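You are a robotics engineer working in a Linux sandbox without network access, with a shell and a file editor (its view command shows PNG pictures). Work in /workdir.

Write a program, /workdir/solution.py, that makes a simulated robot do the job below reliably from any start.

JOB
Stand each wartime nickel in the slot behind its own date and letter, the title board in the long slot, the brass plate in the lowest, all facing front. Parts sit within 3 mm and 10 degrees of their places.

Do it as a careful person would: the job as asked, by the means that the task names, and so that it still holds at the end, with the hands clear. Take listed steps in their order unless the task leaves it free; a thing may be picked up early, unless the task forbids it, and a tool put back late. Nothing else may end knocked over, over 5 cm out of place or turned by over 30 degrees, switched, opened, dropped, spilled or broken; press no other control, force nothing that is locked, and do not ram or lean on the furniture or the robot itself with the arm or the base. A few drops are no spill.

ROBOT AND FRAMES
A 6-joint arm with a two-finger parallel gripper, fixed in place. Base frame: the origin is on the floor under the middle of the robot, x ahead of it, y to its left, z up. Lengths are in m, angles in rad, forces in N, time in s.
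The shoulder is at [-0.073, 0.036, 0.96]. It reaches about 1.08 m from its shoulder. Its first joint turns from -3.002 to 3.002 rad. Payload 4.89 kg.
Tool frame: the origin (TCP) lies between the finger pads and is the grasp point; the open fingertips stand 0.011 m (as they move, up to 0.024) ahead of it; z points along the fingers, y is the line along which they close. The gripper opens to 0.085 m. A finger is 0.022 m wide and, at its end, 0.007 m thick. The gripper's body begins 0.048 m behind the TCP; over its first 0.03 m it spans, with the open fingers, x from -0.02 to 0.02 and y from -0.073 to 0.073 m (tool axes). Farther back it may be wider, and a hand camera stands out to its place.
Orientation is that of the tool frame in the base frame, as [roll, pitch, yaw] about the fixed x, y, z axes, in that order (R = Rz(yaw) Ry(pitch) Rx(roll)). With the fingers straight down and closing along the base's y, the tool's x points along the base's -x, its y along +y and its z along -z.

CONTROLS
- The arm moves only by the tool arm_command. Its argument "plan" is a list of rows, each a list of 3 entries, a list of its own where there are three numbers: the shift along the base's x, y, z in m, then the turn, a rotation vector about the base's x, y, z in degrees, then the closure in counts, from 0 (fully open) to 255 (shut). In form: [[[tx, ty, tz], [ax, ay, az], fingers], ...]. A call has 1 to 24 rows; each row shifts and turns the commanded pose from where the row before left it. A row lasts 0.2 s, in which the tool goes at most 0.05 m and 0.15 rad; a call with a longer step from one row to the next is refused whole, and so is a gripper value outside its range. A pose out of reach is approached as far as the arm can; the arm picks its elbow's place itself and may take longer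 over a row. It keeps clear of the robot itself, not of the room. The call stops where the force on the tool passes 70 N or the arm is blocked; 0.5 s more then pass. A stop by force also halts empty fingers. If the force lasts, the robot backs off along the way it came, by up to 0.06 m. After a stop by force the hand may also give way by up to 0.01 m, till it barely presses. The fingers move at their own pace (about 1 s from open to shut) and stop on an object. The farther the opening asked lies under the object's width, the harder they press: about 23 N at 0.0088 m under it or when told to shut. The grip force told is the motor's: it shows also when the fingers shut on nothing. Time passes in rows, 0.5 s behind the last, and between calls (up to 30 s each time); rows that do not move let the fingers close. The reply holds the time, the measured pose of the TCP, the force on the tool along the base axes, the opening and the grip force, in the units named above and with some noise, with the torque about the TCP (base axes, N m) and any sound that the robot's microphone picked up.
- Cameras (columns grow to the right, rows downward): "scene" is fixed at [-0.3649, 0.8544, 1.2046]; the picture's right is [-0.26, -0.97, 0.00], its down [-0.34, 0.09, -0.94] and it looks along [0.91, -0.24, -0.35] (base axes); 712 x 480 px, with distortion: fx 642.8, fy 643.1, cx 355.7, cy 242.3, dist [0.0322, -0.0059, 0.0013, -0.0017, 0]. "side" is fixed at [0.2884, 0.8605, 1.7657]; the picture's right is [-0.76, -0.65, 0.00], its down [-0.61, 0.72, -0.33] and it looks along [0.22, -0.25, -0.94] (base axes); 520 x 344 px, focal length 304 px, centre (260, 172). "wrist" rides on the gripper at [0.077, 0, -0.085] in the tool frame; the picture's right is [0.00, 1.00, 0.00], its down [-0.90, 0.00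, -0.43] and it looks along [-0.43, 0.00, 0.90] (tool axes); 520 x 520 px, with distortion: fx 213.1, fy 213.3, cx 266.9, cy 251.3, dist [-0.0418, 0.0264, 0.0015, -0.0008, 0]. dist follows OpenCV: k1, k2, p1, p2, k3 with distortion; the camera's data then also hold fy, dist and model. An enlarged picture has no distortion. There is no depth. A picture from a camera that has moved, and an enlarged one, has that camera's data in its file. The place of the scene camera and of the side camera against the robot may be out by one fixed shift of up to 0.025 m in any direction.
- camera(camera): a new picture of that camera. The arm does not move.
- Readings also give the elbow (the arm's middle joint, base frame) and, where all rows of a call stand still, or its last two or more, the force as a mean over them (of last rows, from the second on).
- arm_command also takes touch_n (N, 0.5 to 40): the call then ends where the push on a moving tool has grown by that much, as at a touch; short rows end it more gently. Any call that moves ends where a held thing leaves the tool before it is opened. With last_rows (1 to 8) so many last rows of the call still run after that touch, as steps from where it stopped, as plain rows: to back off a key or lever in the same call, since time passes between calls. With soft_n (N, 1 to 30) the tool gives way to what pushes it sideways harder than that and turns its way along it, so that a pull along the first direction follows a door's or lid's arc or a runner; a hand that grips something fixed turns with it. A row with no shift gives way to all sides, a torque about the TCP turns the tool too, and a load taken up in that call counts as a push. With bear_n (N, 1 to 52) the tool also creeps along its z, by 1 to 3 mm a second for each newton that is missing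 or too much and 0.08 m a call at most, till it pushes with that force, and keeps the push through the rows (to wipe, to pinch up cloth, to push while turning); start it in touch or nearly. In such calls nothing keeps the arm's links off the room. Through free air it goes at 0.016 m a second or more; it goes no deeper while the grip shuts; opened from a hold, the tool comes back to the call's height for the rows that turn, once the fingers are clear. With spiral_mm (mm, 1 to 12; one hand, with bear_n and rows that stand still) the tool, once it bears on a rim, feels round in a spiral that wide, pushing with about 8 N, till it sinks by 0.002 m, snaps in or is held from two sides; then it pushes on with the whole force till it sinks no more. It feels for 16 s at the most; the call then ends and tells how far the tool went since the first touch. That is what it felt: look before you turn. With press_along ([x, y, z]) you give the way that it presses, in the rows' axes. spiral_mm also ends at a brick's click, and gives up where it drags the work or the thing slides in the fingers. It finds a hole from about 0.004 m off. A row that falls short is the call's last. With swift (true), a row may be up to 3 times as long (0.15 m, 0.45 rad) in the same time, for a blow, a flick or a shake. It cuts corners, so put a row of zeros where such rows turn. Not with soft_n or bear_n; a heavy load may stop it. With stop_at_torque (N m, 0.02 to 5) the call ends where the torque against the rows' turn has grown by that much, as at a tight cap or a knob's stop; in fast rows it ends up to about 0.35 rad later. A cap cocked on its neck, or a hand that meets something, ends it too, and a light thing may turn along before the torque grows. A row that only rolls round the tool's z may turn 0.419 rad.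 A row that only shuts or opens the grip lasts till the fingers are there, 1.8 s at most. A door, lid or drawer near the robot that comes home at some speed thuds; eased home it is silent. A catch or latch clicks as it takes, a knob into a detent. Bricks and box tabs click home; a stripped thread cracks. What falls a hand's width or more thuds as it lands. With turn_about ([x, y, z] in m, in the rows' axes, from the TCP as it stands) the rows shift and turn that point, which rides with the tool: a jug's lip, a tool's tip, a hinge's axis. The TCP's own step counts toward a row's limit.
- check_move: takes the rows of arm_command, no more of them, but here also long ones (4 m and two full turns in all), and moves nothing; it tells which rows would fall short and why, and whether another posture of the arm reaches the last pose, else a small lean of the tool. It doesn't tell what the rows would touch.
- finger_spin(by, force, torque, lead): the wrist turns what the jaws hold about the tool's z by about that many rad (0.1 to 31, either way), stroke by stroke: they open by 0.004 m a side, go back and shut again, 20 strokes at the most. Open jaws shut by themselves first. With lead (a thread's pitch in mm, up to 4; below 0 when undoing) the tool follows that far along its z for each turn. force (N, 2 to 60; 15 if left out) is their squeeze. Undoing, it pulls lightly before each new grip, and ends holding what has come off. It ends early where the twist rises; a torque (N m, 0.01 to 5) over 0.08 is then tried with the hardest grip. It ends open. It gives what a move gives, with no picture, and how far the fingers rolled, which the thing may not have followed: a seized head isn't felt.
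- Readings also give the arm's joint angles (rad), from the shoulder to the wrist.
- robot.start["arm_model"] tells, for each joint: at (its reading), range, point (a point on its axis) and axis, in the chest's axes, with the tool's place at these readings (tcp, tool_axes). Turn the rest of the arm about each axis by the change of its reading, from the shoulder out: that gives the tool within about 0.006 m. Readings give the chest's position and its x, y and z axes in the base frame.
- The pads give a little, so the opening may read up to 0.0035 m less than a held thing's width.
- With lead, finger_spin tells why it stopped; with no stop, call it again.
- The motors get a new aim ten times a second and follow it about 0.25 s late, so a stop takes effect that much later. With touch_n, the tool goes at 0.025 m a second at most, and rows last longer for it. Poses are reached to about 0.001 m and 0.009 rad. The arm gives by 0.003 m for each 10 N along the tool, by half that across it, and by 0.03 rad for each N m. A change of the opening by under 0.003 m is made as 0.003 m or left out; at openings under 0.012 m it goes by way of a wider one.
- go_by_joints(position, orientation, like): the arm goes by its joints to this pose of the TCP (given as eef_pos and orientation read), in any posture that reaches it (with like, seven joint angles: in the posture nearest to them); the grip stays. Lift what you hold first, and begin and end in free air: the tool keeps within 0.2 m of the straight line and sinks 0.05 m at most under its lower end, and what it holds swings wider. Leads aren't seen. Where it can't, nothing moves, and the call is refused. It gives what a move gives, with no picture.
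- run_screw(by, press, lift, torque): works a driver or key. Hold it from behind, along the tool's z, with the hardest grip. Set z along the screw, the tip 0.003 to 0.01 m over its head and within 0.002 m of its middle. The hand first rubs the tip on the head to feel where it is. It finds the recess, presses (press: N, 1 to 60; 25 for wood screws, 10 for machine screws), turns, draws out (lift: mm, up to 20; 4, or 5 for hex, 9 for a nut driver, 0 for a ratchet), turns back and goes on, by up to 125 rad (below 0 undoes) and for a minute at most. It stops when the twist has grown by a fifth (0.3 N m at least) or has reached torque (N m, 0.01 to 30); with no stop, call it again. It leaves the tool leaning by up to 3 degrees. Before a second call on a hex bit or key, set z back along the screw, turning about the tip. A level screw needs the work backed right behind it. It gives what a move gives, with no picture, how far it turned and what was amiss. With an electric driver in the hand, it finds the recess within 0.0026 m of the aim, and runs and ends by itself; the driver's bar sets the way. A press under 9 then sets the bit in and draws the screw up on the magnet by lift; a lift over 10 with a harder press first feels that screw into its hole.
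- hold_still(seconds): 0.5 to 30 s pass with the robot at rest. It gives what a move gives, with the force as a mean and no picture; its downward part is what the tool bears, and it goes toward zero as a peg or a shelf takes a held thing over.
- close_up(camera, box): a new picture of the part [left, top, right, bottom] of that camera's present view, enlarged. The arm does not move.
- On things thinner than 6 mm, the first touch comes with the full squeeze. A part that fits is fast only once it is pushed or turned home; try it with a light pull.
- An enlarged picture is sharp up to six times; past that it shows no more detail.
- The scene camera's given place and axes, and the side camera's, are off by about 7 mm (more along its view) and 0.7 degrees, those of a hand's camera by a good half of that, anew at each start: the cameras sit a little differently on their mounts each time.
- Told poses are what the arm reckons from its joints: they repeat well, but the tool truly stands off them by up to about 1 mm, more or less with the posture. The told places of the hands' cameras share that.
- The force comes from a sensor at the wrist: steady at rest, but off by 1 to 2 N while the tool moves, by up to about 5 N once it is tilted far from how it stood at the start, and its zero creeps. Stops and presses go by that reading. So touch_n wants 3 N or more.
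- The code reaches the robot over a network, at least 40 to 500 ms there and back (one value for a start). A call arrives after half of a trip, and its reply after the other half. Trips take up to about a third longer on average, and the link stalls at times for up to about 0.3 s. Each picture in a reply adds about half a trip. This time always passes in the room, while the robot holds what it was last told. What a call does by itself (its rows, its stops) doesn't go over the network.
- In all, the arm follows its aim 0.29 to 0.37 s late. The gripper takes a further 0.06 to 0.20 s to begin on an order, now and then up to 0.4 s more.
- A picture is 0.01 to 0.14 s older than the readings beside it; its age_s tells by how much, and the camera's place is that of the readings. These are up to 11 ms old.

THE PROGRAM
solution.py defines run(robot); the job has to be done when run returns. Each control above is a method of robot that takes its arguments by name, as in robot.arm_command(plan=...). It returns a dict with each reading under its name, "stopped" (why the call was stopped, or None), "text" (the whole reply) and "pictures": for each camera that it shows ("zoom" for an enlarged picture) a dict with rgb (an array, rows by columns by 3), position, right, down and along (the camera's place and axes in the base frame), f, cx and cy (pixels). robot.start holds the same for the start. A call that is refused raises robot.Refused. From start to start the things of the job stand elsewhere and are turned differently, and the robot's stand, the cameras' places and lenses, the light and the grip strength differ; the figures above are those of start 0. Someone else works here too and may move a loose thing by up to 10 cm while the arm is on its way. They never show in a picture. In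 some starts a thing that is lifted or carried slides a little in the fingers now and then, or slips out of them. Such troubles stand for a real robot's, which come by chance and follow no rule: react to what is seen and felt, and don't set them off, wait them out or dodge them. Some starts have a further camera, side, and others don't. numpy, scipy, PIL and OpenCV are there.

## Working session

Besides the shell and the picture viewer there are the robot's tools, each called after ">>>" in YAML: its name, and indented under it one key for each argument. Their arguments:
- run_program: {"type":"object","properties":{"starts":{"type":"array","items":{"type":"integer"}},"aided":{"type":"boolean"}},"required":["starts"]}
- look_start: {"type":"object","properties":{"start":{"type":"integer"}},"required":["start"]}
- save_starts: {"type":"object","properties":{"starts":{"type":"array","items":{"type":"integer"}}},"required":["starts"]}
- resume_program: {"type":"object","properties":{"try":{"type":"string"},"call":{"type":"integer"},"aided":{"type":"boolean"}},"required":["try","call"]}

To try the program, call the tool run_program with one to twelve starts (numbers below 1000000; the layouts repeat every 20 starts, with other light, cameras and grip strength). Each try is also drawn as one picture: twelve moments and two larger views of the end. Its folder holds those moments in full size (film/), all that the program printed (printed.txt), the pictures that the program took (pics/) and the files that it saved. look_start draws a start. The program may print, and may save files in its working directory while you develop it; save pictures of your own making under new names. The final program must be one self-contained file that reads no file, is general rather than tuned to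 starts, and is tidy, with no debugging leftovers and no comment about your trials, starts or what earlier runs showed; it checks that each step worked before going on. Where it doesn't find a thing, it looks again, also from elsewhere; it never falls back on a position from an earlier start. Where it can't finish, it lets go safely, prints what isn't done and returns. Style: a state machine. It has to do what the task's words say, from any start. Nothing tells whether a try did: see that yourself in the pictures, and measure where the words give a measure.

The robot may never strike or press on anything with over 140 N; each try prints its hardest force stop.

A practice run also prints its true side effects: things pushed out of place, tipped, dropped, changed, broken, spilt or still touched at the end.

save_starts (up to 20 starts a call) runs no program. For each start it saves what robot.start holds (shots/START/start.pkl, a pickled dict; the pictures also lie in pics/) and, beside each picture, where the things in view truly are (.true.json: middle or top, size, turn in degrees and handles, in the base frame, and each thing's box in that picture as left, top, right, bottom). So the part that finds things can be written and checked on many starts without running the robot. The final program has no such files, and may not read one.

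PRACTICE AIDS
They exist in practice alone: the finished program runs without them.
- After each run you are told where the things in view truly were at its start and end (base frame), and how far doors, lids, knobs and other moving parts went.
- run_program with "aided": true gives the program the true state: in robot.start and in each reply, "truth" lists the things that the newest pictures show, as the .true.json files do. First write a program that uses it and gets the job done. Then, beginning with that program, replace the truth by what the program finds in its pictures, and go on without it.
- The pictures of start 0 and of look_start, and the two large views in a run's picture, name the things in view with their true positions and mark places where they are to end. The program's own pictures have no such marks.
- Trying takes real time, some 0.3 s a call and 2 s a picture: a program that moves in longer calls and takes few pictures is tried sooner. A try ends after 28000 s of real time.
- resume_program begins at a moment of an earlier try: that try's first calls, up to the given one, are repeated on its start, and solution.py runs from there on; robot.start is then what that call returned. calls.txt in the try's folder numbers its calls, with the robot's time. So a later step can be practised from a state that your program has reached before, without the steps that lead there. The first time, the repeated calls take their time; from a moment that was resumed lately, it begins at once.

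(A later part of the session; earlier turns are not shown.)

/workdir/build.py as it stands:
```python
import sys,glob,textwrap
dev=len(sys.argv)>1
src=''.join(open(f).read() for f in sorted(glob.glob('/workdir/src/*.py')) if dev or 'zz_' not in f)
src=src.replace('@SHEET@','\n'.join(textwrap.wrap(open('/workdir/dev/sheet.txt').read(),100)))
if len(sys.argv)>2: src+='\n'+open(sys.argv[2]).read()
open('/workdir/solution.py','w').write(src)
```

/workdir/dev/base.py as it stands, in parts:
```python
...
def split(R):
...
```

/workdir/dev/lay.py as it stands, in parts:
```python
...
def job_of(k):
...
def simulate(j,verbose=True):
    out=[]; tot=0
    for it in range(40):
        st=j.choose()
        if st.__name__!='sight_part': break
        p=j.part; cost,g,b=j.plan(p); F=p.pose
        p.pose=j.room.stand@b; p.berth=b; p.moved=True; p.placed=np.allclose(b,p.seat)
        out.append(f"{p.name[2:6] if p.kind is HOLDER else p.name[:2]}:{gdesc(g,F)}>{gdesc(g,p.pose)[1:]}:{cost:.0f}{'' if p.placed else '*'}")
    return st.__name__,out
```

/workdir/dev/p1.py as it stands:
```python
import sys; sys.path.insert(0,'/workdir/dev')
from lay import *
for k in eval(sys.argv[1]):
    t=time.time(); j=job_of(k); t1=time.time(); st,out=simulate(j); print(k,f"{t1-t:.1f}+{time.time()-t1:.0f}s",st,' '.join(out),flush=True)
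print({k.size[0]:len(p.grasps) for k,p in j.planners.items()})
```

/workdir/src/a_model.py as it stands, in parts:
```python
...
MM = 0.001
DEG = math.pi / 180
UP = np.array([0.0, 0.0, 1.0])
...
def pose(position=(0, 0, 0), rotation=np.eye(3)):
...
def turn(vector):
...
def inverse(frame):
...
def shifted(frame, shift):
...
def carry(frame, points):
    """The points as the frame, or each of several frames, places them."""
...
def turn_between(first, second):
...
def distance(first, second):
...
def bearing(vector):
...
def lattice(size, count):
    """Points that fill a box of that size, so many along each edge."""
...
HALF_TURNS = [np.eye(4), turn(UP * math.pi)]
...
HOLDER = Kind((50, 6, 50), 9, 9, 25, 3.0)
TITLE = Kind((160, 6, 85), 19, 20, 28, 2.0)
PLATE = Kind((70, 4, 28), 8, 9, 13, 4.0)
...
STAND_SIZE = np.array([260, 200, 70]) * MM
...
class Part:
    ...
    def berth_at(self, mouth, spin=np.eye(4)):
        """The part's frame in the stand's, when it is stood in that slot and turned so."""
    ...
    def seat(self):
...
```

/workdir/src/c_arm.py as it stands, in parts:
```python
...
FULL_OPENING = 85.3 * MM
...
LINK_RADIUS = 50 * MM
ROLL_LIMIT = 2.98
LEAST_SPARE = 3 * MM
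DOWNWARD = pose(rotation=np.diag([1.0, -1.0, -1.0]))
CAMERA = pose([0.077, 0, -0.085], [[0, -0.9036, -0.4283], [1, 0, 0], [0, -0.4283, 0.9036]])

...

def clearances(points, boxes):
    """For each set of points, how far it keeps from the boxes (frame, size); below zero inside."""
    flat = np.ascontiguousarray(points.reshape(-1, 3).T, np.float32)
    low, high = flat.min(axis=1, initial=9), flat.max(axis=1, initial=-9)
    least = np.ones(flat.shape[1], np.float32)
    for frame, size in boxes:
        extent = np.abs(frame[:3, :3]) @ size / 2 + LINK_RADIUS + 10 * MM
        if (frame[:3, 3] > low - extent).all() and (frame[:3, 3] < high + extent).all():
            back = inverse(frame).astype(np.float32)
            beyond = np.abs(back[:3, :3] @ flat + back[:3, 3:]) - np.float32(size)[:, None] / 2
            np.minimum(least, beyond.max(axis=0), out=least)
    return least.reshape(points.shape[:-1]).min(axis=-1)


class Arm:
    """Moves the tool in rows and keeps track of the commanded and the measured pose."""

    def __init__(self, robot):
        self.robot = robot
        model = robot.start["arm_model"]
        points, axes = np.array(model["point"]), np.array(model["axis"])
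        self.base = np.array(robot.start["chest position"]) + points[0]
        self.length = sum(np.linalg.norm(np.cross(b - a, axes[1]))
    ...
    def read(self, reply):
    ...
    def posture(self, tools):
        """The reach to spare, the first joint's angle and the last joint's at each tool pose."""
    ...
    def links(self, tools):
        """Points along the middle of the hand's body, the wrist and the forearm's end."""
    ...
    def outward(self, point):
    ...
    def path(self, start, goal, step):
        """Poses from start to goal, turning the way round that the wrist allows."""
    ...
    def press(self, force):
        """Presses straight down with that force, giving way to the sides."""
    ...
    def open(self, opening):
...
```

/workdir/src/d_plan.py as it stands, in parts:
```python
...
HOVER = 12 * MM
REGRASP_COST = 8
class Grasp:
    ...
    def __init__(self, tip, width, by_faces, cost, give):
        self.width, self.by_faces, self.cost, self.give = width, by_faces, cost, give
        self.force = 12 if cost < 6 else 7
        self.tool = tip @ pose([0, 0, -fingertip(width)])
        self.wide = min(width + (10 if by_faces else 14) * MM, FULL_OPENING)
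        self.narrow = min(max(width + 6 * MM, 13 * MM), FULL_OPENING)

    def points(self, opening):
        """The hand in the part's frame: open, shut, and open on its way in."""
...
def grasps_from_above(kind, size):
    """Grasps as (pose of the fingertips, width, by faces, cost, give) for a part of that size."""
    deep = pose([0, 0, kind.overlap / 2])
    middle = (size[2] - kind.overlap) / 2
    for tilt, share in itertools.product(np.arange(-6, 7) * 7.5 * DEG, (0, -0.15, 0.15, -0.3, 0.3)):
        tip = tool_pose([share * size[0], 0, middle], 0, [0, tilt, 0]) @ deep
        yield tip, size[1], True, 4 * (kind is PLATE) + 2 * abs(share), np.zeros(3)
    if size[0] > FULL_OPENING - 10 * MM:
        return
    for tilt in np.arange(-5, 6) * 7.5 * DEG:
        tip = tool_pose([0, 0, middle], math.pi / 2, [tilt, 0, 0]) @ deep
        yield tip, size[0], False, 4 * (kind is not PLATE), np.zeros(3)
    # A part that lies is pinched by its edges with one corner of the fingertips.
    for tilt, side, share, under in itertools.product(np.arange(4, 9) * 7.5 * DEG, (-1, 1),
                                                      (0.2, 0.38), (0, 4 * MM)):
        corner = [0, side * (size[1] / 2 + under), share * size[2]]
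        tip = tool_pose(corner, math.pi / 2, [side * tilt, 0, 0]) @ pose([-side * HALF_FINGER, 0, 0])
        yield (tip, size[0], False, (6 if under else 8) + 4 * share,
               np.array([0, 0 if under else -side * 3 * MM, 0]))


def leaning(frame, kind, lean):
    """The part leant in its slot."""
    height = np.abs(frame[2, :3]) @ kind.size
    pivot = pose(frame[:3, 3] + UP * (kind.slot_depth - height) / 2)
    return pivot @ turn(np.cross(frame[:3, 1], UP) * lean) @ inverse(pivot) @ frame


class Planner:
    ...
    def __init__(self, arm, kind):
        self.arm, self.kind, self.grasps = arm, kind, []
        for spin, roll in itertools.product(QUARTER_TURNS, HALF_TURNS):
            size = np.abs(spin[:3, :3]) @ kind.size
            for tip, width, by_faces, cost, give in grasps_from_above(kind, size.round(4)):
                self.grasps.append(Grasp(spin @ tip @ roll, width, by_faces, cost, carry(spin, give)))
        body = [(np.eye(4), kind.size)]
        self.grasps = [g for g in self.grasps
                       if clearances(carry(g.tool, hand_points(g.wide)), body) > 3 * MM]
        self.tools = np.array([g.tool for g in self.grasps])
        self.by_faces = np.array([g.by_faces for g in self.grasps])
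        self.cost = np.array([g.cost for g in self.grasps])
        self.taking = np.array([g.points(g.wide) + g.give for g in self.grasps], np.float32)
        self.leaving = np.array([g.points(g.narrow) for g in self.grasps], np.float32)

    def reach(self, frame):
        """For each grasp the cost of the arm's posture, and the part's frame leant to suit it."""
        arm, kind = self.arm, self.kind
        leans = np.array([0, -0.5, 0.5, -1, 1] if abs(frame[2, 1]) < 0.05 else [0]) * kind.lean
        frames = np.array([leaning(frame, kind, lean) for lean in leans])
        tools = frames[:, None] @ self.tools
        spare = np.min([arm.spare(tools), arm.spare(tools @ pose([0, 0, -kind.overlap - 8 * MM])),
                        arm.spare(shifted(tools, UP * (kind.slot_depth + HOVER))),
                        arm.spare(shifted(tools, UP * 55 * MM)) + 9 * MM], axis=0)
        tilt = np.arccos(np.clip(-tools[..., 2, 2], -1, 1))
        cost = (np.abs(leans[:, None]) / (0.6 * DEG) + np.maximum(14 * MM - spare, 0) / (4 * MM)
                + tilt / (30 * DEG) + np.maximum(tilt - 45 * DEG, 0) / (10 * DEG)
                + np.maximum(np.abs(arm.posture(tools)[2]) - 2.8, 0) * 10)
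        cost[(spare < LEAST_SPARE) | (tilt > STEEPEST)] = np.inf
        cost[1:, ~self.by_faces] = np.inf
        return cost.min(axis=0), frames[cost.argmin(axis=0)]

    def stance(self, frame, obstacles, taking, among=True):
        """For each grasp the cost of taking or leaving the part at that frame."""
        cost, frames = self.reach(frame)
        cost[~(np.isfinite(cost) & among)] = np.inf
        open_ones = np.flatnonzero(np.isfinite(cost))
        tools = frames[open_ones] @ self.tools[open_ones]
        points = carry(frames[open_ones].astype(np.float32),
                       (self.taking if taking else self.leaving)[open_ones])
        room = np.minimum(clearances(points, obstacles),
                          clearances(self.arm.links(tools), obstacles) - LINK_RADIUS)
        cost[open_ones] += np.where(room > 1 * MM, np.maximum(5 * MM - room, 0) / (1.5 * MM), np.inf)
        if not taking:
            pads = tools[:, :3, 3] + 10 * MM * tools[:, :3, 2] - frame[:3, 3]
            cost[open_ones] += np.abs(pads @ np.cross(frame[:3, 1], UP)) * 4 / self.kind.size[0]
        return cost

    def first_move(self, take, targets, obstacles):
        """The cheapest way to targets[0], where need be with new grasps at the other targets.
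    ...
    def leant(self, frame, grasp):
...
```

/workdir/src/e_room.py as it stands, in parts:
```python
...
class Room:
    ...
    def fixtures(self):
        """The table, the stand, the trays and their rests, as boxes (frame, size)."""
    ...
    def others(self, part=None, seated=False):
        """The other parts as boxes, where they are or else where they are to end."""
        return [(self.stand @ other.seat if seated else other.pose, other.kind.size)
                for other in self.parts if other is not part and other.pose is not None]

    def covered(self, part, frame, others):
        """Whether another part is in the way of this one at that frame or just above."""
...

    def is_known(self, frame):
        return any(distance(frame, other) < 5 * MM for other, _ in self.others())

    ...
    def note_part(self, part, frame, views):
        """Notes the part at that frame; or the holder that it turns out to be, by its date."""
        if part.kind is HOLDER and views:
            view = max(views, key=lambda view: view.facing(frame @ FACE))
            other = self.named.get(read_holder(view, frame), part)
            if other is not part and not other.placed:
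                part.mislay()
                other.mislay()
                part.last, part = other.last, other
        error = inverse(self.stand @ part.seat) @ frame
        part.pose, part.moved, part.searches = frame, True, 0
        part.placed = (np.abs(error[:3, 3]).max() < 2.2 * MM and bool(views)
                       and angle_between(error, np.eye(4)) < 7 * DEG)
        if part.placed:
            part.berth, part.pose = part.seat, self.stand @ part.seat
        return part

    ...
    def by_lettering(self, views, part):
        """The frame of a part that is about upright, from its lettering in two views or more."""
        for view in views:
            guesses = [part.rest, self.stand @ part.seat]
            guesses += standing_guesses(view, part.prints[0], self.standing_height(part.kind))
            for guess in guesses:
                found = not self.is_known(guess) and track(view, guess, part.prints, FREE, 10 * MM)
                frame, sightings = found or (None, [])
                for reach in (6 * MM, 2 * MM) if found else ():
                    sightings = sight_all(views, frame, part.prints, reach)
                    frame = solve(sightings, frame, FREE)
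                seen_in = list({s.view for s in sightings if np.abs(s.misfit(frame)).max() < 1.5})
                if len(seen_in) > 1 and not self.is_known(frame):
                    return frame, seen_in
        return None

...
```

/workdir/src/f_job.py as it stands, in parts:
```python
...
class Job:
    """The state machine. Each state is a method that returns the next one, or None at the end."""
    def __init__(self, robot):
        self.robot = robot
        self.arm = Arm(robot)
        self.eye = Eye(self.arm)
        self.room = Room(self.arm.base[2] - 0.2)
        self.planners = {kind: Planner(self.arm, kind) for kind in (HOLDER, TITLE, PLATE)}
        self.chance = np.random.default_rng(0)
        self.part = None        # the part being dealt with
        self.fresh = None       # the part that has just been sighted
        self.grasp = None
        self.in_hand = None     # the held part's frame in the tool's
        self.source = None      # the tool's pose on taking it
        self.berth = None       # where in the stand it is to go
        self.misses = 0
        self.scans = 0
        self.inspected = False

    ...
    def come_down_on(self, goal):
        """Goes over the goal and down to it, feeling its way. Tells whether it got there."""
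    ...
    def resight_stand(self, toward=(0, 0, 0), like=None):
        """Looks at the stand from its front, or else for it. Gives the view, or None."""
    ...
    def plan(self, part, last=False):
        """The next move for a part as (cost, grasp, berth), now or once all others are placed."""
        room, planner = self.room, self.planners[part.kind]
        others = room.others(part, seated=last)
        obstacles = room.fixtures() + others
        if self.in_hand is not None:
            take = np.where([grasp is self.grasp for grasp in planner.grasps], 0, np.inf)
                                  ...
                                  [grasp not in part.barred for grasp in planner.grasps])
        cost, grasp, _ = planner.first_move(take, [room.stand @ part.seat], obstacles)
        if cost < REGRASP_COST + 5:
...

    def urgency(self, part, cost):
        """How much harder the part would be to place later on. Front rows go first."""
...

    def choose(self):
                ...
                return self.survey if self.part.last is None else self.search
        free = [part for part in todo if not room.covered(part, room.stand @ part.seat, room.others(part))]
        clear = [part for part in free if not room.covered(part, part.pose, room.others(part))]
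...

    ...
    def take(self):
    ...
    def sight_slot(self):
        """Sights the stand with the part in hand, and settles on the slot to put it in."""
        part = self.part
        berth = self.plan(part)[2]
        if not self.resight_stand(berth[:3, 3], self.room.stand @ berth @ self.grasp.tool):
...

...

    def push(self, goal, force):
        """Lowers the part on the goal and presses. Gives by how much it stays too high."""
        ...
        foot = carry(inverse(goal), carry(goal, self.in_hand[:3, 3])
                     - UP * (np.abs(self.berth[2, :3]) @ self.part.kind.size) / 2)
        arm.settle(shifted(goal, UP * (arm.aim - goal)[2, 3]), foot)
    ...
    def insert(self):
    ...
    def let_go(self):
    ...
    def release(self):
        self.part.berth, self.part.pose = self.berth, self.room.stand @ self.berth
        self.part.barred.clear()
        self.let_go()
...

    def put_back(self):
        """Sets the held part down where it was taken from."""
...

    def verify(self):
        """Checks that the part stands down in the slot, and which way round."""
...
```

```bash
cd /workdir && python3 - <<'E'
p='/workdir/src/d_plan.py'; s=open(p).read()
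s=s.replace("self.narrow = min(max(width + 6 * MM, 13 * MM), FULL_OPENING)","self.narrow = min(width + 6.3 * MM, FULL_OPENING)")
s=s.replace("""    deep = pose([0, 0, kind.overlap / 2])
    middle = (size[2] - kind.overlap) / 2
    for tilt, share in""","""    overlap = kind.overlap if kind is not PLATE else 7 * MM
    middle, deep = (size[2] - overlap) / 2, pose([0, 0, overlap / 2])
    for tilt, share in""")
s=s.replace("""        return
    for tilt in np.arange(-5, 6)""","""        return
    middle, deep = (size[2] - kind.overlap) / 2, pose([0, 0, kind.overlap / 2])
    for tilt in np.arange(-5, 6)""")
open(p,'w').write(s)
E
cat > dev/p3.py <<'E'
import sys; sys.path.insert(0,'/workdir/dev')
from lay import *
def fallen(j,p,rng):
    r=j.room; k=p.kind; obs=r.fixtures()+r.others(p); pts=lattice(k.size,13)
    for _ in range(300):
        mode=rng.choice(['flat','onrest','lean','lean2','far'])
        spin=rng.choice(k.spins+[np.eye(4)]*3); side=rng.choice([-1,1])
        yaw=rng.normal(0,.25) if mode!='far' else rng.uniform(0,6.3)
        tilt=dict(flat=90,onrest=90,far=90,lean=rng.uniform(60,80),lean2=rng.uniform(15,55))[mode]*DEG
        off=dict(flat=[rng.normal(0,.02),rng.normal(0,.04),0],onrest=[rng.normal(0,.008),rng.normal(0,.003),0],far=[0,0,0]).get(mode,[rng.normal(0,.01),rng.normal(0,.03),0])
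        F=p.rest@pose(off)@turn(UP*yaw)@turn([side*tilt,0,0])@spin
        if mode=='far': F[:2,3]+=(r.stand@p.seat-p.rest)[:2,3]*rng.uniform(0,1)+rng.normal(0,.02,2)
        F[2,3]=.92
        for step in (.01,.002,.0002):
            while clearances(carry(shifted(F,-UP*step),pts),obs)>0: F=shifted(F,-UP*step)
        P=carry(F,pts); c=clearances(P[:,None],obs)<.0012
        T=P[c][:,:2].astype(np.float32)
        if len(T)<3: continue
        if cv2.pointPolygonTest(cv2.convexHull(T),tuple(map(float,F[:2,3])),True)>.002 and P[:,2].min()<.84: return mode,F
    return None,None
rng=np.random.default_rng(int(sys.argv[2])); names=eval(sys.argv[3])
for it in range(int(sys.argv[1])):
    k=int(rng.integers(20)); j=job_of(k); r=j.room
    if any(p.pose is None for p in r.parts): continue
    order=sorted(r.parts[:11],key=lambda p:p.mouth[1])+r.parts[11:]
    n=int(rng.choice(names)); p=order[n]
    for o in order[:n]: o.pose=r.stand@o.seat; o.berth=o.seat; o.placed=o.moved=True
    mode,F=fallen(j,p,rng)
    if F is None: continue
    p.pose=F; p.moved=True; t=time.time()
    st,out=simulate(j); tag=p.name[2:6] if p.kind is HOLDER else p.name[:2]
    d=F[:3,3]-j.arm.base
    print(it,'OK ' if st=='inspect' else 'BAD',k,p.name[:6],mode,f"r{math.hypot(*d[:2]):.2f} z{F[2,3]:.3f} up{-F[2,1]:.1f} top{(j.arm.outward(F[:3,3])@F[:3,2]):.1f} {time.time()-t:.0f}s",[f"{i}|{o[len(tag)+1:]}" for i,o in enumerate(out) if o.startswith(tag)],flush=True)
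E
python3 build.py; export OMP_NUM_THREADS=1; python3 dev/p1.py "(3,6)"; (python3 dev/p3.py 22 1 "range(11)" >/tmp/a.txt 2>&1 & python3 dev/p3.py 30 2 "(11,12,12)" > /tmp/b.txt 2>&1; wait; cat /tmp/a.txt /tmp/b.txt)
```

```text
3 0.5+9s inspect 45 D:F0>0:0 45 P:F15>15:1 45 S:F0>0:0 42 P:F23>23:3 42 S:F8>8:2 43 P:F0>0:1 43 D:F8>8:2 43 S:F23>23:3 44 P:F8>8:2 44 D:F0>0:1 44 S:F0>0:1 ti:F0>0:6 br:F8>8:14
6 0.0+11s inspect 45 D:F0>0:0 45 P:F15>15:1 45 S:F0>0:0 42 P:F30>30:3 42 S:F15>15:2 43 P:F0>0:1 43 D:F8>8:2 43 S:F23>23:3 44 P:F8>8:2 44 D:F0>0:1 44 S:F0>0:1 ti:F0>0:2 br:F8>8:11
{np.float64(0.05): 928, np.float64(0.16): 516, np.float64(0.07): 928}
0 OK  9 1944 P flat r0.66 z0.780 up-1.0 top-1.0 15s ['1|C45>45:29*', '2|F45>45:8']
1 OK  2 1943 S flat r0.81 z0.821 up1.0 top-1.0 9s ['0|C45>45:12']
2 OK  5 1945 D flat r0.67 z0.763 up-1.0 top-0.9 5s ['0|C45>45:23*', '1|F0>0:0']
3 OK  2 1943 S flat r0.81 z0.821 up1.0 top0.9 20s ['1|C45>45:26*', '2|F45>45:8']
4 OK  1 1942 S far r0.72 z0.793 up1.0 top1.0 27s ['2|C60>30:45*', '3|F45>45:24*', '4|F45>45:8']
5 OK  12 1943 P far r0.69 z0.793 up1.0 top-0.8 18s ['1|C45>45:22*', '2|F0>0:3']
6 OK  8 1944 P far r0.80 z0.833 up1.0 top1.0 12s ['0|C45>45:28*', '1|F45>45:8']
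7 OK  8 1944 D onrest r0.84 z0.780 up-1.0 top-0.7 14s ['1|C45>45:23*', '2|F0>0:3']
8 OK  0 1944 D onrest r0.90 z0.780 up1.0 top0.9 15s ['1|C45>45:26*', '2|F45>45:8']
9 OK  1 1945 D onrest r0.76 z0.780 up1.0 top-0.0 5s ['0|C45>45:18*', '1|F0>0:0']
10 OK  11 1943 D far r0.87 z0.763 up-1.0 top-1.0 20s ['2|C38>53:30*', '3|F45>45:8']
11 OK  19 1945 D onrest r0.76 z0.780 up1.0 top0.6 4s ['0|C38>52:19*', '1|F0>0:0']
12 OK  0 1943 D far r0.90 z0.780 up-1.0 top0.9 19s ['1|C38>52:28*', '2|F45>45:8']
13 OK  3 1945 D onrest r0.79 z0.780 up1.0 top-0.5 4s ['0|C45>45:18*', '1|F0>0:0']
14 OK  18 1942 S flat r0.79 z0.780 up1.0 top-0.6 21s ['1|C38>52:23*', '2|F0>0:3']
15 OK  15 1944 D flat r0.75 z0.780 up-1.0 top-0.9 15s ['1|C45>45:23*', '2|F0>0:3']
16 BAD 4 1944 S onrest r0.74 z0.780 up-1.0 top0.4 13s []
17 OK  5 1943 P far r0.67 z0.763 up-1.0 top-0.2 25s ['2|C45>45:45*', '3|F45>45:24*', '4|F45>45:8']
18 OK  13 1942 S onrest r0.68 z0.780 up1.0 top0.7 21s ['1|C38>52:25*', '2|F0>0:3']
19 OK  17 1944 D far r0.90 z0.780 up-1.0 top1.0 12s ['1|C38>53:29*', '2|F38>53:10']
20 BAD 9 1945 P onrest r0.62 z0.780 up1.0 top1.0 8s []
21 OK  19 1945 D lean r0.78 z0.778 up-1.0 top-0.9 4s ['0|C46>30:22*', '1|F0>0:0']
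0 BAD 16 title  onrest r0.83 z0.791 up1.0 top0.8 2s []
1 BAD 1 brass  flat r0.97 z0.762 up1.0 top0.9 2s []
2 OK  15 brass  far r0.64 z0.833 up-1.0 top-1.0 3s ['0|C60>30:25*', '1|E0>0:2']
3 BAD 11 brass  onrest r0.94 z0.779 up1.0 top1.0 2s []
4 BAD 4 brass  onrest r0.96 z0.779 up1.0 top0.6 2s []
5 BAD 1 title  onrest r0.83 z0.791 up1.0 top1.0 2s []
6 BAD 3 brass  far r0.91 z0.770 up1.0 top-0.3 1s []
7 BAD 3 title  onrest r0.92 z0.791 up-1.0 top0.9 2s []
8 OK  4 brass  onrest r0.95 z0.779 up1.0 top-0.8 2s ['0|C60>30:14']
9 BAD 4 brass  flat r0.93 z0.770 up1.0 top0.8 2s []
10 BAD 3 brass  flat r0.96 z0.779 up-1.0 top-1.0 1s []
11 BAD 2 brass  onrest r0.96 z0.779 up1.0 top1.0 2s []
12 BAD 17 title  onrest r0.85 z0.791 up1.0 top1.0 1s []
13 BAD 14 title  onrest r0.82 z0.791 up1.0 top1.0 1s []
14 BAD 10 title  onrest r0.79 z0.791 up1.0 top-0.7 2s []
15 BAD 11 title  onrest r0.86 z0.791 up-1.0 top-0.9 1s []
16 BAD 17 brass  onrest r0.95 z0.779 up1.0 top0.7 2s []
17 OK  13 brass  flat r0.79 z0.770 up-1.0 top-0.9 3s ['0|C45>45:25*', '1|E0>0:0']
18 BAD 3 brass  onrest r0.94 z0.779 up1.0 top-1.0 1s []
19 BAD 2 brass  flat r0.97 z0.779 up1.0 top0.9 2s []
20 BAD 11 brass  onrest r0.93 z0.779 up1.0 top0.7 2s []
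21 BAD 5 brass  onrest r0.90 z0.779 up-1.0 top1.0 2s []
22 BAD 1 brass  onrest r0.91 z0.779 up1.0 top0.9 2s []
23 OK  15 brass  flat r0.83 z0.779 up1.0 top-0.9 2s ['0|C60>30:17']
24 BAD 17 title  flat r0.93 z0.763 up1.0 top1.0 1s []
25 BAD 11 title  onrest r0.86 z0.791 up1.0 top1.0 1s []
26 BAD 15 brass  flat r0.77 z0.770 up1.0 top1.0 2s []
27 OK  18 brass  onrest r0.90 z0.779 up-1.0 top-1.0 3s ['0|C45>45:26*', '1|E0>0:2']
28 BAD 16 brass  onrest r0.85 z0.779 up1.0 top0.9 2s []
29 OK  13 brass  onrest r0.80 z0.779 up-1.0 top-0.9 3s ['0|C45>45:23*', '1|E0>0:0']
```

```bash
cd /workdir && python3 - <<'E'
p='/workdir/src/d_plan.py'; s=open(p).read()
s=s.replace("""    for tilt, side, share, under in itertools.product(np.arange(4, 9) * 7.5 * DEG, (-1, 1),
                                                      (0.2, 0.38), (0, 4 * MM)):""","""    tilts = np.array([30, 37.5, 45, 52.5, 60, 75, 90]) * DEG
    for tilt, side, share, under in itertools.product(tilts, (-1, 1), (0.2, 0.38), (0, 4 * MM)):""")
s=s.replace("np.array([g.points(g.narrow) for g in self.grasps], np.float32)","np.array([g.points(g.narrow) + g.give for g in self.grasps], np.float32)")
s=s.replace("if abs(frame[2, 1]) < 0.05 else [0]","if is_upright(frame) else [0]")
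s=s.replace('''def leaning(frame, kind, lean):''','''def is_upright(frame):
    return abs(frame[2, 1]) < 0.05


def leaning(frame, kind, lean):''')
open(p,'w').write(s)

p='/workdir/src/e_room.py'; s=open(p).read()
s=s.replace('''    def is_known(self, frame):''','''    def seat_of(self, part):
        return self.stand @ part.seat

    def stopovers(self, part, others, near):
        """Frames at which to set a part down for a new grasp: in free slots, or laid on rests."""
        def nearest_free(frames):
            free = [frame for frame in frames if not self.covered(part, frame, others)]
            return sorted(free, key=lambda frame: np.linalg.norm(frame[:3, 3] - near))[:2]
        slots = nearest_free(self.seat_of(other) for other in self.parts
                             if other.kind is part.kind and other is not part)
        frames = [slot @ pose(-part.seat[:3, 3]) @ part.berth_at(part.mouth, spin @ flip)
                  for slot in [self.seat_of(part)] + slots
                  for spin in QUARTER_TURNS for flip in HALF_TURNS][1:]
        top = HOLDER.rest_height + (part.kind.size[1] - HOLDER.size[2]) / 2
        lying = turn([math.pi / 2 if (part.last if part.pose is None else part.pose)[2, 1] > 0.5
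                      else -math.pi / 2, 0, 0])
        rests = nearest_free(other.rest @ pose(UP * top) @ lying for other in self.parts
                             if other.kind is HOLDER and other.moved)
        return frames + [rest @ turn([0, eighth * 45 * DEG, 0]) for rest in rests for eighth in range(8)]

    def is_known(self, frame):''')
s=s.replace("self.stand @ other.seat if seated","self.seat_of(other) if seated")
s=s.replace("inverse(self.stand @ part.seat) @ frame","inverse(self.seat_of(part)) @ frame")
s=s.replace("part.seat, self.stand @ part.seat","part.seat, self.seat_of(part)")
s=s.replace("[part.rest, self.stand @ part.seat]","[part.rest, self.seat_of(part)]")
open(p,'w').write(s)

p='/workdir/src/f_job.py'; s=open(p).read()
a=s.index("        cost, grasp, _ = planner.first_move(take, [room.stand"); b=s.index("    def urgency")
s=s[:a]+'''        targets = [room.seat_of(part)]
        cost, grasp, first = planner.first_move(take, targets, obstacles)
        if cost > REGRASP_COST + 7:
            targets += room.stopovers(part, others, self.arm.base)
            cost, grasp, first = planner.first_move(take, targets, obstacles)
        return cost, grasp, targets[first]

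'''+s[b:]
s=s.replace("as (cost, grasp, berth)","as (cost, grasp, target)")
s=s.replace("self.berth = None       # where in the stand it is to go","self.target = None      # the frame at which it is to be set down")
s=s.replace("room.covered(part, room.stand @ part.seat, room.others(part))","room.covered(part, room.seat_of(part), room.others(part))")
a=s.index("        part = self.part\n        berth = self.plan(part)[2]"); b=s.index("    def push(")
s=s[:a]+'''        cost, _, self.target = self.plan(self.part)
        if cost < math.inf and is_upright(self.target):
            stand = self.room.stand
            if not self.resight_stand(carry(inverse(stand), self.target[:3, 3]), self.goal()):
                return self.put_back
            self.target = self.room.stand @ inverse(stand) @ self.target
            if distance(stand, self.room.stand) > 3 * MM:
                cost, _, self.target = self.plan(self.part)
        if cost == math.inf:
            return self.put_back
        return self.insert if is_upright(self.target) else self.lay_down

    def goal(self, along=0, across=0):
        """The tool's pose with the part at its target, shifted along and across the slot."""
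        frame = self.planners[self.part.kind].leant(self.target, self.grasp)
        shift = self.room.stand[:3, :2] @ [along * MM, across * MM]
        return shifted(frame @ inverse(self.in_hand), shift)

'''+s[b:]
s=s.replace("np.abs(self.berth[2, :3])","np.abs(self.target[2, :3])")
s=s.replace("""        self.part.berth, self.part.pose = self.berth, self.room.stand @ self.berth
""","""        self.part.pose, self.part.berth = self.target, inverse(self.room.stand) @ self.target
""")
a=s.index("    def put_back(self):"); b=s.index("    def verify(")
s=s[:a]+'''    def set_down(self, goal, height):
        if self.come_down_on(shifted(goal, UP * height)):
            self.arm.press(4)
        self.part.last = self.arm.tool @ self.in_hand
        self.let_go()
        return self.search

    def lay_down(self):
        """Lays the held part flat on an empty rest."""
        self.part.barred.clear()
        return self.set_down(self.goal(), 4 * MM)

    def put_back(self):
        """Sets the held part down where it was taken from."""
        self.part.barred.append(self.grasp)
        self.part.attempts += 2
        return self.set_down(self.source, self.part.kind.rest_height + HOVER)

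'''+s[b:]
open(p,'w').write(s)
p='/workdir/dev/lay.py'; s=open(p).read()
s=s.replace("p.pose=j.room.stand@b; p.berth=b; p.moved=True; p.placed=np.allclose(b,p.seat)","p.pose=b; p.berth=inverse(j.room.stand)@b if is_upright(b) else None; p.moved=True; p.placed=np.allclose(b,j.room.seat_of(p))")
s=s.replace("{'' if p.placed else '*'}","{'' if p.placed else '*' if is_upright(b) else '_'}")
open(p,'w').write(s)
E
python3 build.py; export OMP_NUM_THREADS=1; (python3 dev/p3.py 22 1 "range(11)" >/tmp/a.txt 2>&1 & python3 dev/p3.py 40 2 "(12,)" > /tmp/b.txt 2>&1; wait; cat /tmp/a.txt /tmp/b.txt | cut -c1-150)
```

```text
Still running in the background as job /tmp/bash_jobs.1000/20aff22f4b85 (pid 2985).
```

```bash
cat /tmp/a.txt /tmp/b.txt | cut -c1-170
```

```text
0 OK  9 1944 P flat r0.66 z0.780 up-1.0 top-1.0 23s ['1|C30>60:27*', '2|F0>0:3']
1 OK  2 1943 S flat r0.81 z0.821 up1.0 top-1.0 10s ['0|C45>45:12']
2 OK  5 1945 D flat r0.67 z0.763 up-1.0 top-0.9 10s ['0|C45>45:23*', '1|F0>0:0']
3 OK  2 1943 S flat r0.81 z0.821 up1.0 top0.9 25s ['0|C0>0:25_', '2|C45>45:11']
4 OK  1 1942 S far r0.72 z0.793 up1.0 top1.0 48s ['3|C0>0:35_', '4|C30>60:16']
5 OK  12 1943 P far r0.69 z0.793 up1.0 top-0.8 20s ['0|C30>60:17']
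6 OK  8 1944 P far r0.80 z0.833 up1.0 top1.0 18s ['0|C45>45:28*', '1|F45>45:8']
7 OK  8 1944 D onrest r0.84 z0.780 up-1.0 top-0.7 20s ['1|C45>45:23*', '2|F0>0:3']
8 OK  0 1944 D onrest r0.90 z0.780 up1.0 top0.9 24s ['2|C45>45:26*', '3|F45>45:8']
9 OK  1 1945 D onrest r0.76 z0.780 up1.0 top-0.0 9s ['1|C30>60:16']
10 OK  11 1943 D far r0.87 z0.763 up-1.0 top-1.0 34s ['1|C38>53:28*', '2|F45>45:6']
11 OK  19 1945 D onrest r0.76 z0.780 up1.0 top0.6 10s ['1|C30>60:16']
12 OK  0 1943 D far r0.90 z0.780 up-1.0 top0.9 32s ['2|C38>52:28*', '3|F45>45:8']
13 OK  3 1945 D onrest r0.79 z0.780 up1.0 top-0.5 6s ['0|C45>45:18*', '1|F0>0:0']
14 OK  18 1942 S flat r0.79 z0.780 up1.0 top-0.6 42s ['3|C30>60:16']
15 OK  15 1944 D flat r0.75 z0.780 up-1.0 top-0.9 35s ['3|C45>45:23*', '4|F0>0:3']
16 OK  4 1944 S onrest r0.74 z0.780 up-1.0 top0.4 25s ['3|C30>60:27*', '4|F0>0:3']
17 OK  5 1943 P far r0.67 z0.763 up-1.0 top-0.2 36s ['1|C0>0:40_', '2|C38>52:22*', '3|F0>0:3']
18 OK  13 1942 S onrest r0.68 z0.780 up1.0 top0.7 72s ['3|C30>60:17']
19 OK  17 1944 D far r0.90 z0.780 up-1.0 top1.0 35s ['1|C38>53:29*', '2|F38>53:10']
20 OK  9 1945 P onrest r0.62 z0.780 up1.0 top1.0 28s ['2|C30>60:16']
21 OK  19 1945 D lean r0.78 z0.778 up-1.0 top-0.9 15s ['0|C46>30:22*', '1|F0>0:0']
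0 OK  16 brass  onrest r0.84 z0.779 up1.0 top0.8 6s ['0|C0>0:28_', '1|C60>30:13']
1 BAD 5 brass  flat r0.88 z0.779 up-1.0 top-0.9 5s []
2 BAD 10 brass  far r0.85 z0.770 up1.0 top0.1 4s []
3 OK  13 brass  onrest r0.81 z0.779 up-1.0 top-1.0 5s ['0|C45>45:21*', '1|E0>0:0']
4 OK  4 brass  onrest r0.96 z0.779 up1.0 top1.0 4s ['0|C15>15:31_', '1|C60>30:12']
5 BAD 5 brass  lean r0.93 z0.769 up-0.9 top0.7 4s []
6 BAD 3 brass  far r0.89 z0.770 up1.0 top-0.5 3s []
7 BAD 0 brass  flat r0.93 z0.779 up-1.0 top-0.5 4s []
8 OK  16 brass  onrest r0.85 z0.779 up-1.0 top-0.5 6s ['0|C60>30:23*', '1|E0>0:2']
9 BAD 19 brass  onrest r0.92 z0.779 up-1.0 top-0.8 5s []
10 BAD 6 brass  far r0.93 z0.762 up-1.0 top0.7 3s []
11 BAD 9 brass  onrest r0.85 z0.779 up-1.0 top-0.5 4s []
12 OK  16 brass  onrest r0.84 z0.779 up-1.0 top-0.7 5s ['0|C53>38:24*', '1|E0>0:2']
13 OK  11 brass  flat r0.89 z0.770 up1.0 top0.8 4s ['0|C0>0:30_', '1|C60>30:12']
14 OK  18 brass  onrest r0.90 z0.779 up1.0 top1.0 6s ['0|C0>0:30_', '1|C52>38:14']
15 BAD 4 brass  onrest r0.96 z0.779 up-1.0 top-0.5 4s []
16 OK  8 brass  onrest r0.90 z0.779 up1.0 top0.6 5s ['0|C0>0:30_', '1|C60>30:13']
17 OK  1 brass  flat r0.98 z0.762 up1.0 top1.0 4s ['0|C30>30:32_', '1|C60>30:12']
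18 BAD 3 brass  flat r0.95 z0.779 up1.0 top1.0 3s []
19 BAD 10 brass  flat r0.86 z0.779 up-1.0 top-0.5 4s []
20 BAD 4 brass  far r0.91 z0.770 up-1.0 top-0.9 5s []
21 OK  16 brass  onrest r0.85 z0.779 up-1.0 top-0.9 5s ['0|C53>38:23*', '1|E0>0:2']
22 OK  18 brass  onrest r0.89 z0.779 up-1.0 top-1.0 6s ['0|C45>45:24*', '1|E0>0:2']
23 OK  16 brass  onrest r0.85 z0.779 up1.0 top0.9 5s ['0|C0>0:28_', '1|C60>30:13']
24 BAD 1 brass  onrest r0.92 z0.779 up-1.0 top-1.0 4s []
25 OK  2 brass  onrest r0.97 z0.779 up1.0 top0.9 5s ['0|C38>38:31_', '1|C60>30:13']
26 OK  12 brass  onrest r0.94 z0.779 up1.0 top0.9 4s ['0|C30>30:30_', '1|C60>30:13']
27 BAD 3 brass  far r0.90 z0.770 up-1.0 top-0.7 3s []
28 BAD 6 brass  flat r0.93 z0.779 up-1.0 top-1.0 3s []
29 OK  17 brass  far r0.81 z0.762 up1.0 top0.7 4s ['0|C15>15:31_', '1|C60>30:12']
30 OK  8 brass  onrest r0.89 z0.779 up1.0 top0.7 5s ['0|C0>0:29_', '1|C60>30:13']
31 OK  8 brass  onrest r0.89 z0.779 up1.0 top1.0 5s ['0|C0>0:30_', '1|C60>30:12']
32 OK  11 brass  onrest r0.93 z0.779 up1.0 top0.9 5s ['0|C15>15:30_', '1|C52>38:14']
33 OK  15 brass  flat r0.84 z0.770 up-1.0 top-0.8 5s ['0|C52>38:24*', '1|E0>0:2']
34 BAD 7 brass  flat r0.87 z0.770 up-1.0 top-0.7 4s []
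35 BAD 0 brass  flat r0.91 z0.779 up-1.0 top-0.9 4s []
36 BAD 10 brass  far r0.87 z0.792 up1.0 top0.9 4s []
37 BAD 0 brass  far r0.81 z0.833 up-1.0 top-0.9 4s []
38 BAD 4 brass  onrest r0.96 z0.779 up-1.0 top-0.8 4s []
39 BAD 9 brass  onrest r0.85 z0.779 up-1.0 top-0.5 4s []
```

```bash
cd /workdir && python3 - <<'E'
p='/workdir/src/e_room.py'; s=open(p).read()
a=s.index("    def stopovers("); b=s.index("    def is_known(")
s=s[:a]+'''    def in_stand(self, frame):
        inside = np.abs(carry(inverse(self.stand), frame[:3, 3])[:2]) < STAND_SIZE[:2] / 2
        return inside.all() and is_upright(frame)

    def stopovers(self, part, others, near):
        """Frames at which to set a part down for a new grasp.

        It may stand in a free slot, stand on a tray behind an empty rest, or lie on that rest.
        """
        def nearest_free(frames, count):
            free = [frame for frame in frames if not self.covered(part, frame, others)]
            return sorted(free, key=lambda frame: np.linalg.norm(frame[:3, 3] - near))[:count]
        _, thickness, height = part.kind.size
        seats = [self.seat_of(other) for other in self.parts if other.kind is part.kind]
        frames = [seat @ pose(UP * (np.abs(spin[2, :3]) @ part.kind.size - height) / 2) @ spin @ flip
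                  for seat in [self.seat_of(part)] + nearest_free(seats, 1)
                  for spin in QUARTER_TURNS for flip in HALF_TURNS]
        rests = [other.rest @ pose(-UP * HOLDER.size[2] / 2) for other in self.parts
                 if other.kind is HOLDER and other.moved]
        behind = [rest @ pose([0, 33 * MM, height / 2]) for rest in rests if part.kind is not TITLE]
        frames += [frame @ flip for frame in nearest_free(behind, 2) for flip in HALF_TURNS]
        face_down = (part.last if part.pose is None else part.pose)[2, 1] > 0.5
        lying = pose(UP * (HOLDER.rest_height + thickness / 2)) @ turn([math.pi * (face_down - 0.5), 0, 0])
        return frames + [frame @ turn([0, eighth * 45 * DEG, 0]) for eighth in range(8)
                         for frame in nearest_free([rest @ lying for rest in rests], 2)]

'''+s[b:]
open(p,'w').write(s)
p='/workdir/src/f_job.py'; s=open(p).read()
s=s.replace("if cost < math.inf and is_upright(self.target):","if cost < math.inf and self.room.in_stand(self.target):")
s=s.replace("self.insert if is_upright(self.target) else self.lay_down","self.insert if self.room.in_stand(self.target) else self.lay_down")
s=s.replace('"""Lays the held part flat on an empty rest."""','"""Leaves the held part on a tray, to be taken anew."""')
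open(p,'w').write(s)
p='/workdir/dev/lay.py'; s=open(p).read()
s=s.replace("if is_upright(b) else None","if j.room.in_stand(b) else None").replace("'*' if is_upright(b) else '_'","'*' if j.room.in_stand(b) else '^' if is_upright(b) else '_'")
open(p,'w').write(s)
E
python3 build.py; export OMP_NUM_THREADS=1; (timeout 200 python3 dev/p3.py 20 3 "(12,)" >/tmp/a.txt 2>&1 & timeout 200 python3 dev/p3.py 20 2 "(12,)" > /tmp/b.txt 2>&1; wait; cat /tmp/a.txt /tmp/b.txt | cut -c1-150)
```

```text
0 OK  16 brass  onrest r0.85 z0.779 up1.0 top-1.0 23s ['0|C45>45:21^', '1|E0>0:0']
1 OK  14 brass  onrest r0.86 z0.779 up-1.0 top-0.9 22s ['0|C45>45:21^', '1|E0>0:0']
2 OK  16 brass  flat r0.88 z0.770 up-1.0 top-0.9 21s ['0|C45>45:22^', '1|E0>0:0']
3 OK  3 brass  flat r0.96 z0.779 up-1.0 top-0.9 13s ['0|C45>45:22^', '1|E8>8:1']
4 OK  13 brass  lean r0.78 z0.773 up1.0 top0.9 19s ['0|C26>52:16']
5 OK  13 brass  onrest r0.80 z0.779 up1.0 top1.0 22s ['0|C0>0:29_', '1|C60>30:12']
6 OK  6 brass  onrest r0.94 z0.779 up-1.0 top-0.8 12s ['0|C45>45:24^', '1|E15>15:2']
7 OK  18 brass  onrest r0.89 z0.779 up1.0 top0.8 23s ['0|C0>0:29_', '1|C52>38:14']
8 OK  9 brass  flat r0.80 z0.770 up-1.0 top-0.8 21s ['0|C45>45:22^', '1|E0>0:0']
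9 OK  18 brass  onrest r0.89 z0.779 up1.0 top0.9 19s ['0|C0>0:29_', '1|C52>38:14']
0 OK  16 brass  onrest r0.84 z0.779 up1.0 top0.8 21s ['0|C0>0:28_', '1|C60>30:13']
1 OK  5 brass  flat r0.88 z0.779 up-1.0 top-0.9 18s ['0|C45>45:21^', '1|E0>0:1']
2 OK  10 brass  far r0.85 z0.770 up1.0 top0.1 21s ['0|C30>60:25^', '1|E0>0:0']
3 OK  13 brass  onrest r0.81 z0.779 up-1.0 top-1.0 22s ['0|C45>45:21^', '1|E0>0:0']
4 OK  4 brass  onrest r0.96 z0.779 up1.0 top1.0 22s ['0|C15>15:31_', '1|C60>30:12']
5 OK  5 brass  lean r0.93 z0.769 up-0.9 top0.7 39s ['0|C11>38:38_', '1|C45>45:19^', '2|E0>0:1']
6 OK  3 brass  far r0.89 z0.770 up1.0 top-0.5 24s ['0|C0>0:38_', '1|C45>45:19^', '2|E8>8:1']
7 OK  0 brass  flat r0.93 z0.779 up-1.0 top-0.5 15s ['0|C45>45:18^', '1|E0>0:0']
```

```bash
cd /workdir && ps aux --sort=-%cpu | head -4 | cut -c1-150; export OMP_NUM_THREADS=1; python3 -m cProfile -s tottime dev/p3.py 2 3 "(12,)" | head -22 | cut -c1-140
```

```text
USER       PID %CPU %MEM    VSZ   RSS TTY      STAT START   TIME COMMAND
root         1  0.5  0.3  65356 13164 ?        S<Ll Dec27   3:17 /process_api --firecracker-init --addr 0.0.0.0:2024 --max-ws-buffer-size 32768 --bloc
root      2164  0.3  0.0      0     0 ?        I    00:06   0:13 [kdamond.0]
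0 OK  16 brass  onrest r0.85 z0.779 up1.0 top-1.0 22s ['0|C45>45:21^', '1|E0>0:0']
1 OK  14 brass  onrest r0.86 z0.779 up-1.0 top-0.9 19s ['0|C45>45:21^', '1|E0>0:0']
         1489563 function calls (1473320 primitive calls) in 42.577 seconds

   Ordered by: internal time

   ncalls  tottime  percall  cumtime  percall filename:lineno(function)
     3775   28.978    0.008   34.524    0.009 solution.py:751(clearances)
    90286    4.201    0.000    4.201    0.000 {method 'reduce' of 'numpy.ufunc' objects}
    11361    1.500    0.000    1.511    0.000 solution.py:48(carry)
     1848    1.141    0.001    1.663    0.001 solution.py:792(wrist_at)
     3775    0.733    0.000    0.733    0.000 {built-in method numpy.ascontiguousarray}
      308    0.426    0.001   39.779    0.129 solution.py:1032(stance)
      308    0.341    0.001    3.389    0.011 solution.py:1015(reach)
    33144    0.321    0.000    0.453    0.000 _twodim_base_impl.py:176(eye)
     1540    0.287    0.000    2.423    0.002 solution.py:802(posture)
     4620    0.255    0.000    0.514    0.000 solution.py:807(<genexpr>)
    17860    0.233    0.000    0.784    0.000 solution.py:40(inverse)
     8822    0.230    0.000    0.230    0.000 {built-in method numpy.array}
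    33133    0.227    0.000    0.680    0.000 solution.py:25(pose)
      902    0.201    0.000    0.222    0.000 solution.py:44(shifted)
    88/86    0.150    0.002    0.161    0.002 {built-in method _imp.create_dynamic}
```

```bash
cd /workdir && python3 - <<'E'
p='/workdir/src/c_arm.py'; s=open(p).read()
a=s.index("def clearances("); b=s.index("class Arm:")
s=s[:a]+'''def clearances(points, boxes, radius=0.0):
    """How far each set of balls keeps from the boxes (frame, size), up to ROOMY; below zero inside."""
    flat = np.ascontiguousarray(points.reshape(-1, 3).T, np.float32)
    low, high = flat.min(axis=1, initial=9), flat.max(axis=1, initial=-9)
    least = np.full(flat.shape[1], ROOMY, np.float32)
    for frame, size in boxes:
        half = size / 2 + radius
        extent = np.abs(frame[:3, :3]) @ half + ROOMY
        if (frame[:3, 3] > low - extent).all() and (frame[:3, 3] < high + extent).all():
            near = np.flatnonzero(flat[2] < np.float32(frame[2, 3] + extent[2]))
            back = inverse(frame).astype(np.float32)
            local = back[:3, :3] @ flat.take(near, axis=1) + back[:3, 3:]
            beyond = (np.abs(local) - np.float32(half)[:, None]).max(axis=0)
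            least[near] = np.minimum(least[near], beyond)
    return least.reshape(points.shape[:-1]).min(axis=-1)


'''+s[b:]
s=s.replace("LEAST_SPARE = 3 * MM\n","LEAST_SPARE = 3 * MM\nROOMY = 5 * MM\n")
open(p,'w').write(s)
p='/workdir/src/d_plan.py'; s=open(p).read()
s=s.replace("clearances(self.arm.links(tools), obstacles) - LINK_RADIUS)","clearances(self.arm.links(tools), obstacles, LINK_RADIUS))")
s=s.replace("np.maximum(5 * MM - room, 0) / (1.5 * MM)","(ROOMY - room) / (1.5 * MM)")
open(p,'w').write(s)
p='/workdir/src/e_room.py'; s=open(p).read()
s=s.replace("""        return frames + [frame @ turn([0, eighth * 45 * DEG, 0]) for eighth in range(8)
                         for frame in nearest_free([rest @ lying for rest in rests], 2)]
""","""        return frames + [frame @ turn([0, eighth * 45 * DEG, 0])
                         for frame in nearest_free([rest @ lying for rest in rests], 2)
                         for eighth in range(8)]
""")
open(p,'w').write(s)
p='/workdir/dev/p3.py'; s=open(p).read()
s=s.replace("for step in (.01,.002,.0002)","for step in (.002,.0002)")
open(p,'w').write(s)
E
cat > src/zz_dev.py <<'E'


# ======== DEV HOOK (not in final) ========
import pickle as _pk, traceback as _tb, time as _time
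np.set_printoptions(precision=1, suppress=True, linewidth=200)
_T0 = _time.time(); _LOG = []; _F = open("dev.txt", "w") if __name__ != "solution" else None
def dbg(*a): print(*a, file=_F, flush=True)
class _Spy:
    def __init__(s, r): s.r = r; s.start = r.start; s.Refused = r.Refused; s.n = 0; s.truth = {}; s.last = r.start; s.job = None; s.state = ""; s.t = 0
    def __getattr__(s, name):
        def call(**kw):
            if s.n > 1300 or _time.time() - _T0 > 2400: raise SystemError("dev budget spent")
            try: rep = getattr(s.r, name)(**kw)
            except s.r.Refused as e: dbg("   REFUSED", s.n, str(e)[:300]); s.n += 1; raise
            s.n += 1
            if "time" in rep: s.last = rep; s.t = rep["time"]
            if rep.get("stopped") and "as much as was asked" not in rep["stopped"]: dbg("   STOP", s.n, s.state, rep["stopped"][:110], np.array(rep["eef_pos"]) * 1000, rep["force"])
            for line in rep["text"].split("\n"):
                if any(k in line for k in ("sound", "heard", "short")): dbg("   TEXT", s.n, line[:160])
            if rep.get("pictures"):
                j = s.job; s.things = rep.get("truth"); r = j.room
                pic = dict(list(rep["pictures"].values())[0]); pic["rgb"] = cv2.imencode(".jpg", pic["rgb"], [1, 97])[1]
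                _LOG.append(dict(n=s.n, pic=pic, state=s.state, tool=j.arm.tool, mount=j.eye.mount, stand=r.stand, table=r.table, part=j.part and j.part.name,
                                 parts={p.name: {k: getattr(p, k) for k in ("pose", "rest", "last", "berth", "shade", "moved", "placed", "mouth")} for p in r.parts},
                                 in_hand=j.in_hand, truth=rep.get("truth"), opening=j.arm.opening))
            return rep
        return call
def _near(spy, frame, key):
    T = [t for t in (getattr(spy, "things", None) or []) if key in t["name"]]
    if not T or frame is None: return ""
    t = min(T, key=lambda t: np.linalg.norm(np.array(t["centre"]) - frame[:3, 3]))
    e = (frame[:3, 3] - t["centre"]) @ frame[:3, :3] * 1000
    return f"err{e} yaw{(bearing(frame[:, 0]) / DEG - t['yaw'] + 180) % 360 - 180:.1f} tilt{math.degrees(math.acos(min(1, frame[2, 2]))):.0f}/{t['tilt']}"
_KEY = lambda p: "holder" if p.kind is HOLDER else p.name
def run(robot):
    spy = _Spy(robot); job = Job(spy); spy.job = job; room = job.room
    push0 = job.push
    def push(goal, force):
        gap = push0(goal, force); d = inverse(job.target) @ job.arm.tool @ job.in_hand
        dbg(f"    push {force:.0f}N gap {gap * 1000:.1f} at{d[:3, 3] * 1000} rot{turn_between(np.eye(4), d) / DEG}", spy.last["force"], spy.last["moment"]); return gap
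    job.push = push
    fo0 = fit_outline
    def fo(*a):
        F, sc = fo0(*a); dbg(f"    outline {sc:.2f} {F[:3, 3] * 1000}"); return F, sc
    globals()["fit_outline"] = fo
    np0 = room.note_part
    def npart(part, frame, views):
        q = np0(part, frame, views); d = inverse(room.seat_of(q)) @ frame
        dbg(f"    noted {q.name} placed={q.placed} seen{len(views)}", f"{d[:3, 3] * 1000} {turn_between(np.eye(4), d) / DEG}" if room.in_stand(frame) else f"at{frame[:3, 3] * 1000} up{-frame[2, 1]:.2f}", _near(spy, frame, _KEY(q))); return q
    room.note_part = npart
    state = globals().get("_first", lambda j: j.find_stand)(job)
    try:
        for _ in range(500):
            if not state: break
            name = spy.state = state.__name__; t0 = _time.process_time(); n0 = spy.n
            state = job.step(state); p = job.part; extra = ""
            if name in ("calibrate",): extra = f"mount{job.eye.mount * 1000} table {room.table:.4f}"
            if name in ("calibrate", "sight_slot", "find_stand") and room.stand is not None: extra += " " + _near(spy, room.stand @ pose([0, 0, .035]), "stand") + f" {room.stand[:3, 3] * 1000} {bearing(room.stand[:, 0]) / DEG:.2f}"
            if name == "survey": extra = "missing " + str([q.name for q in room.parts if q.pose is None and not q.placed])
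            if name == "choose" and p: extra = p.name
            if name == "sight_part": extra = _near(spy, p.pose, _KEY(p))
            if name == "take" and job.in_hand is not None: g = job.grasp; extra = f"{'F' if g.by_faces else 'E' if g.force == 12 else 'C'} cost={g.cost:.1f} z={g.tool[:3, 2]} tilt={math.degrees(math.acos(min(1, -job.arm.tool[2, 2]))):.0f} spare={job.arm.posture(job.arm.tool)[0] * 1000:.0f} w={job.arm.opening}"
            if name not in ("lift", "release", "choose") or state.__name__ not in ("sight_slot", "verify", "sight_part"):
                dbg(f"[{n0}-{spy.n} t{spy.t:.0f} c{_time.process_time() - t0:.1f}] {name} {p.name if p else ''} {extra}")
    except Exception:
        dbg(_tb.format_exc()); raise
    finally:
        _pk.dump(_LOG, open("log.pkl", "wb"))
E
python3 build.py; export OMP_NUM_THREADS=1; python3 dev/p3.py 3 3 "(12,)"; python3 dev/p1.py "(0,)"; python3 build.py dev
```

```text
0 OK  16 brass  onrest r0.85 z0.779 up1.0 top-1.0 15s ['0|C45>45:21^', '1|E0>0:0']
1 OK  14 brass  onrest r0.86 z0.779 up-1.0 top-0.9 15s ['0|C45>45:21^', '1|E0>0:0']
2 OK  16 brass  flat r0.88 z0.770 up-1.0 top-0.9 21s ['0|C45>45:22^', '1|E0>0:0']
0 0.7+12s inspect 45 D:F0>0:0 45 P:F0>0:0 45 S:F8>8:1 42 P:F0>0:1 42 S:F0>0:1 43 P:F0>0:1 43 D:F23>23:3 43 S:F0>0:1 44 P:F0>0:1 44 D:F0>0:1 44 S:F0>0:1 ti:F0>0:3 br:E23>23:5
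{np.float64(0.05): 1056, np.float64(0.16): 516, np.float64(0.07): 1056}
```

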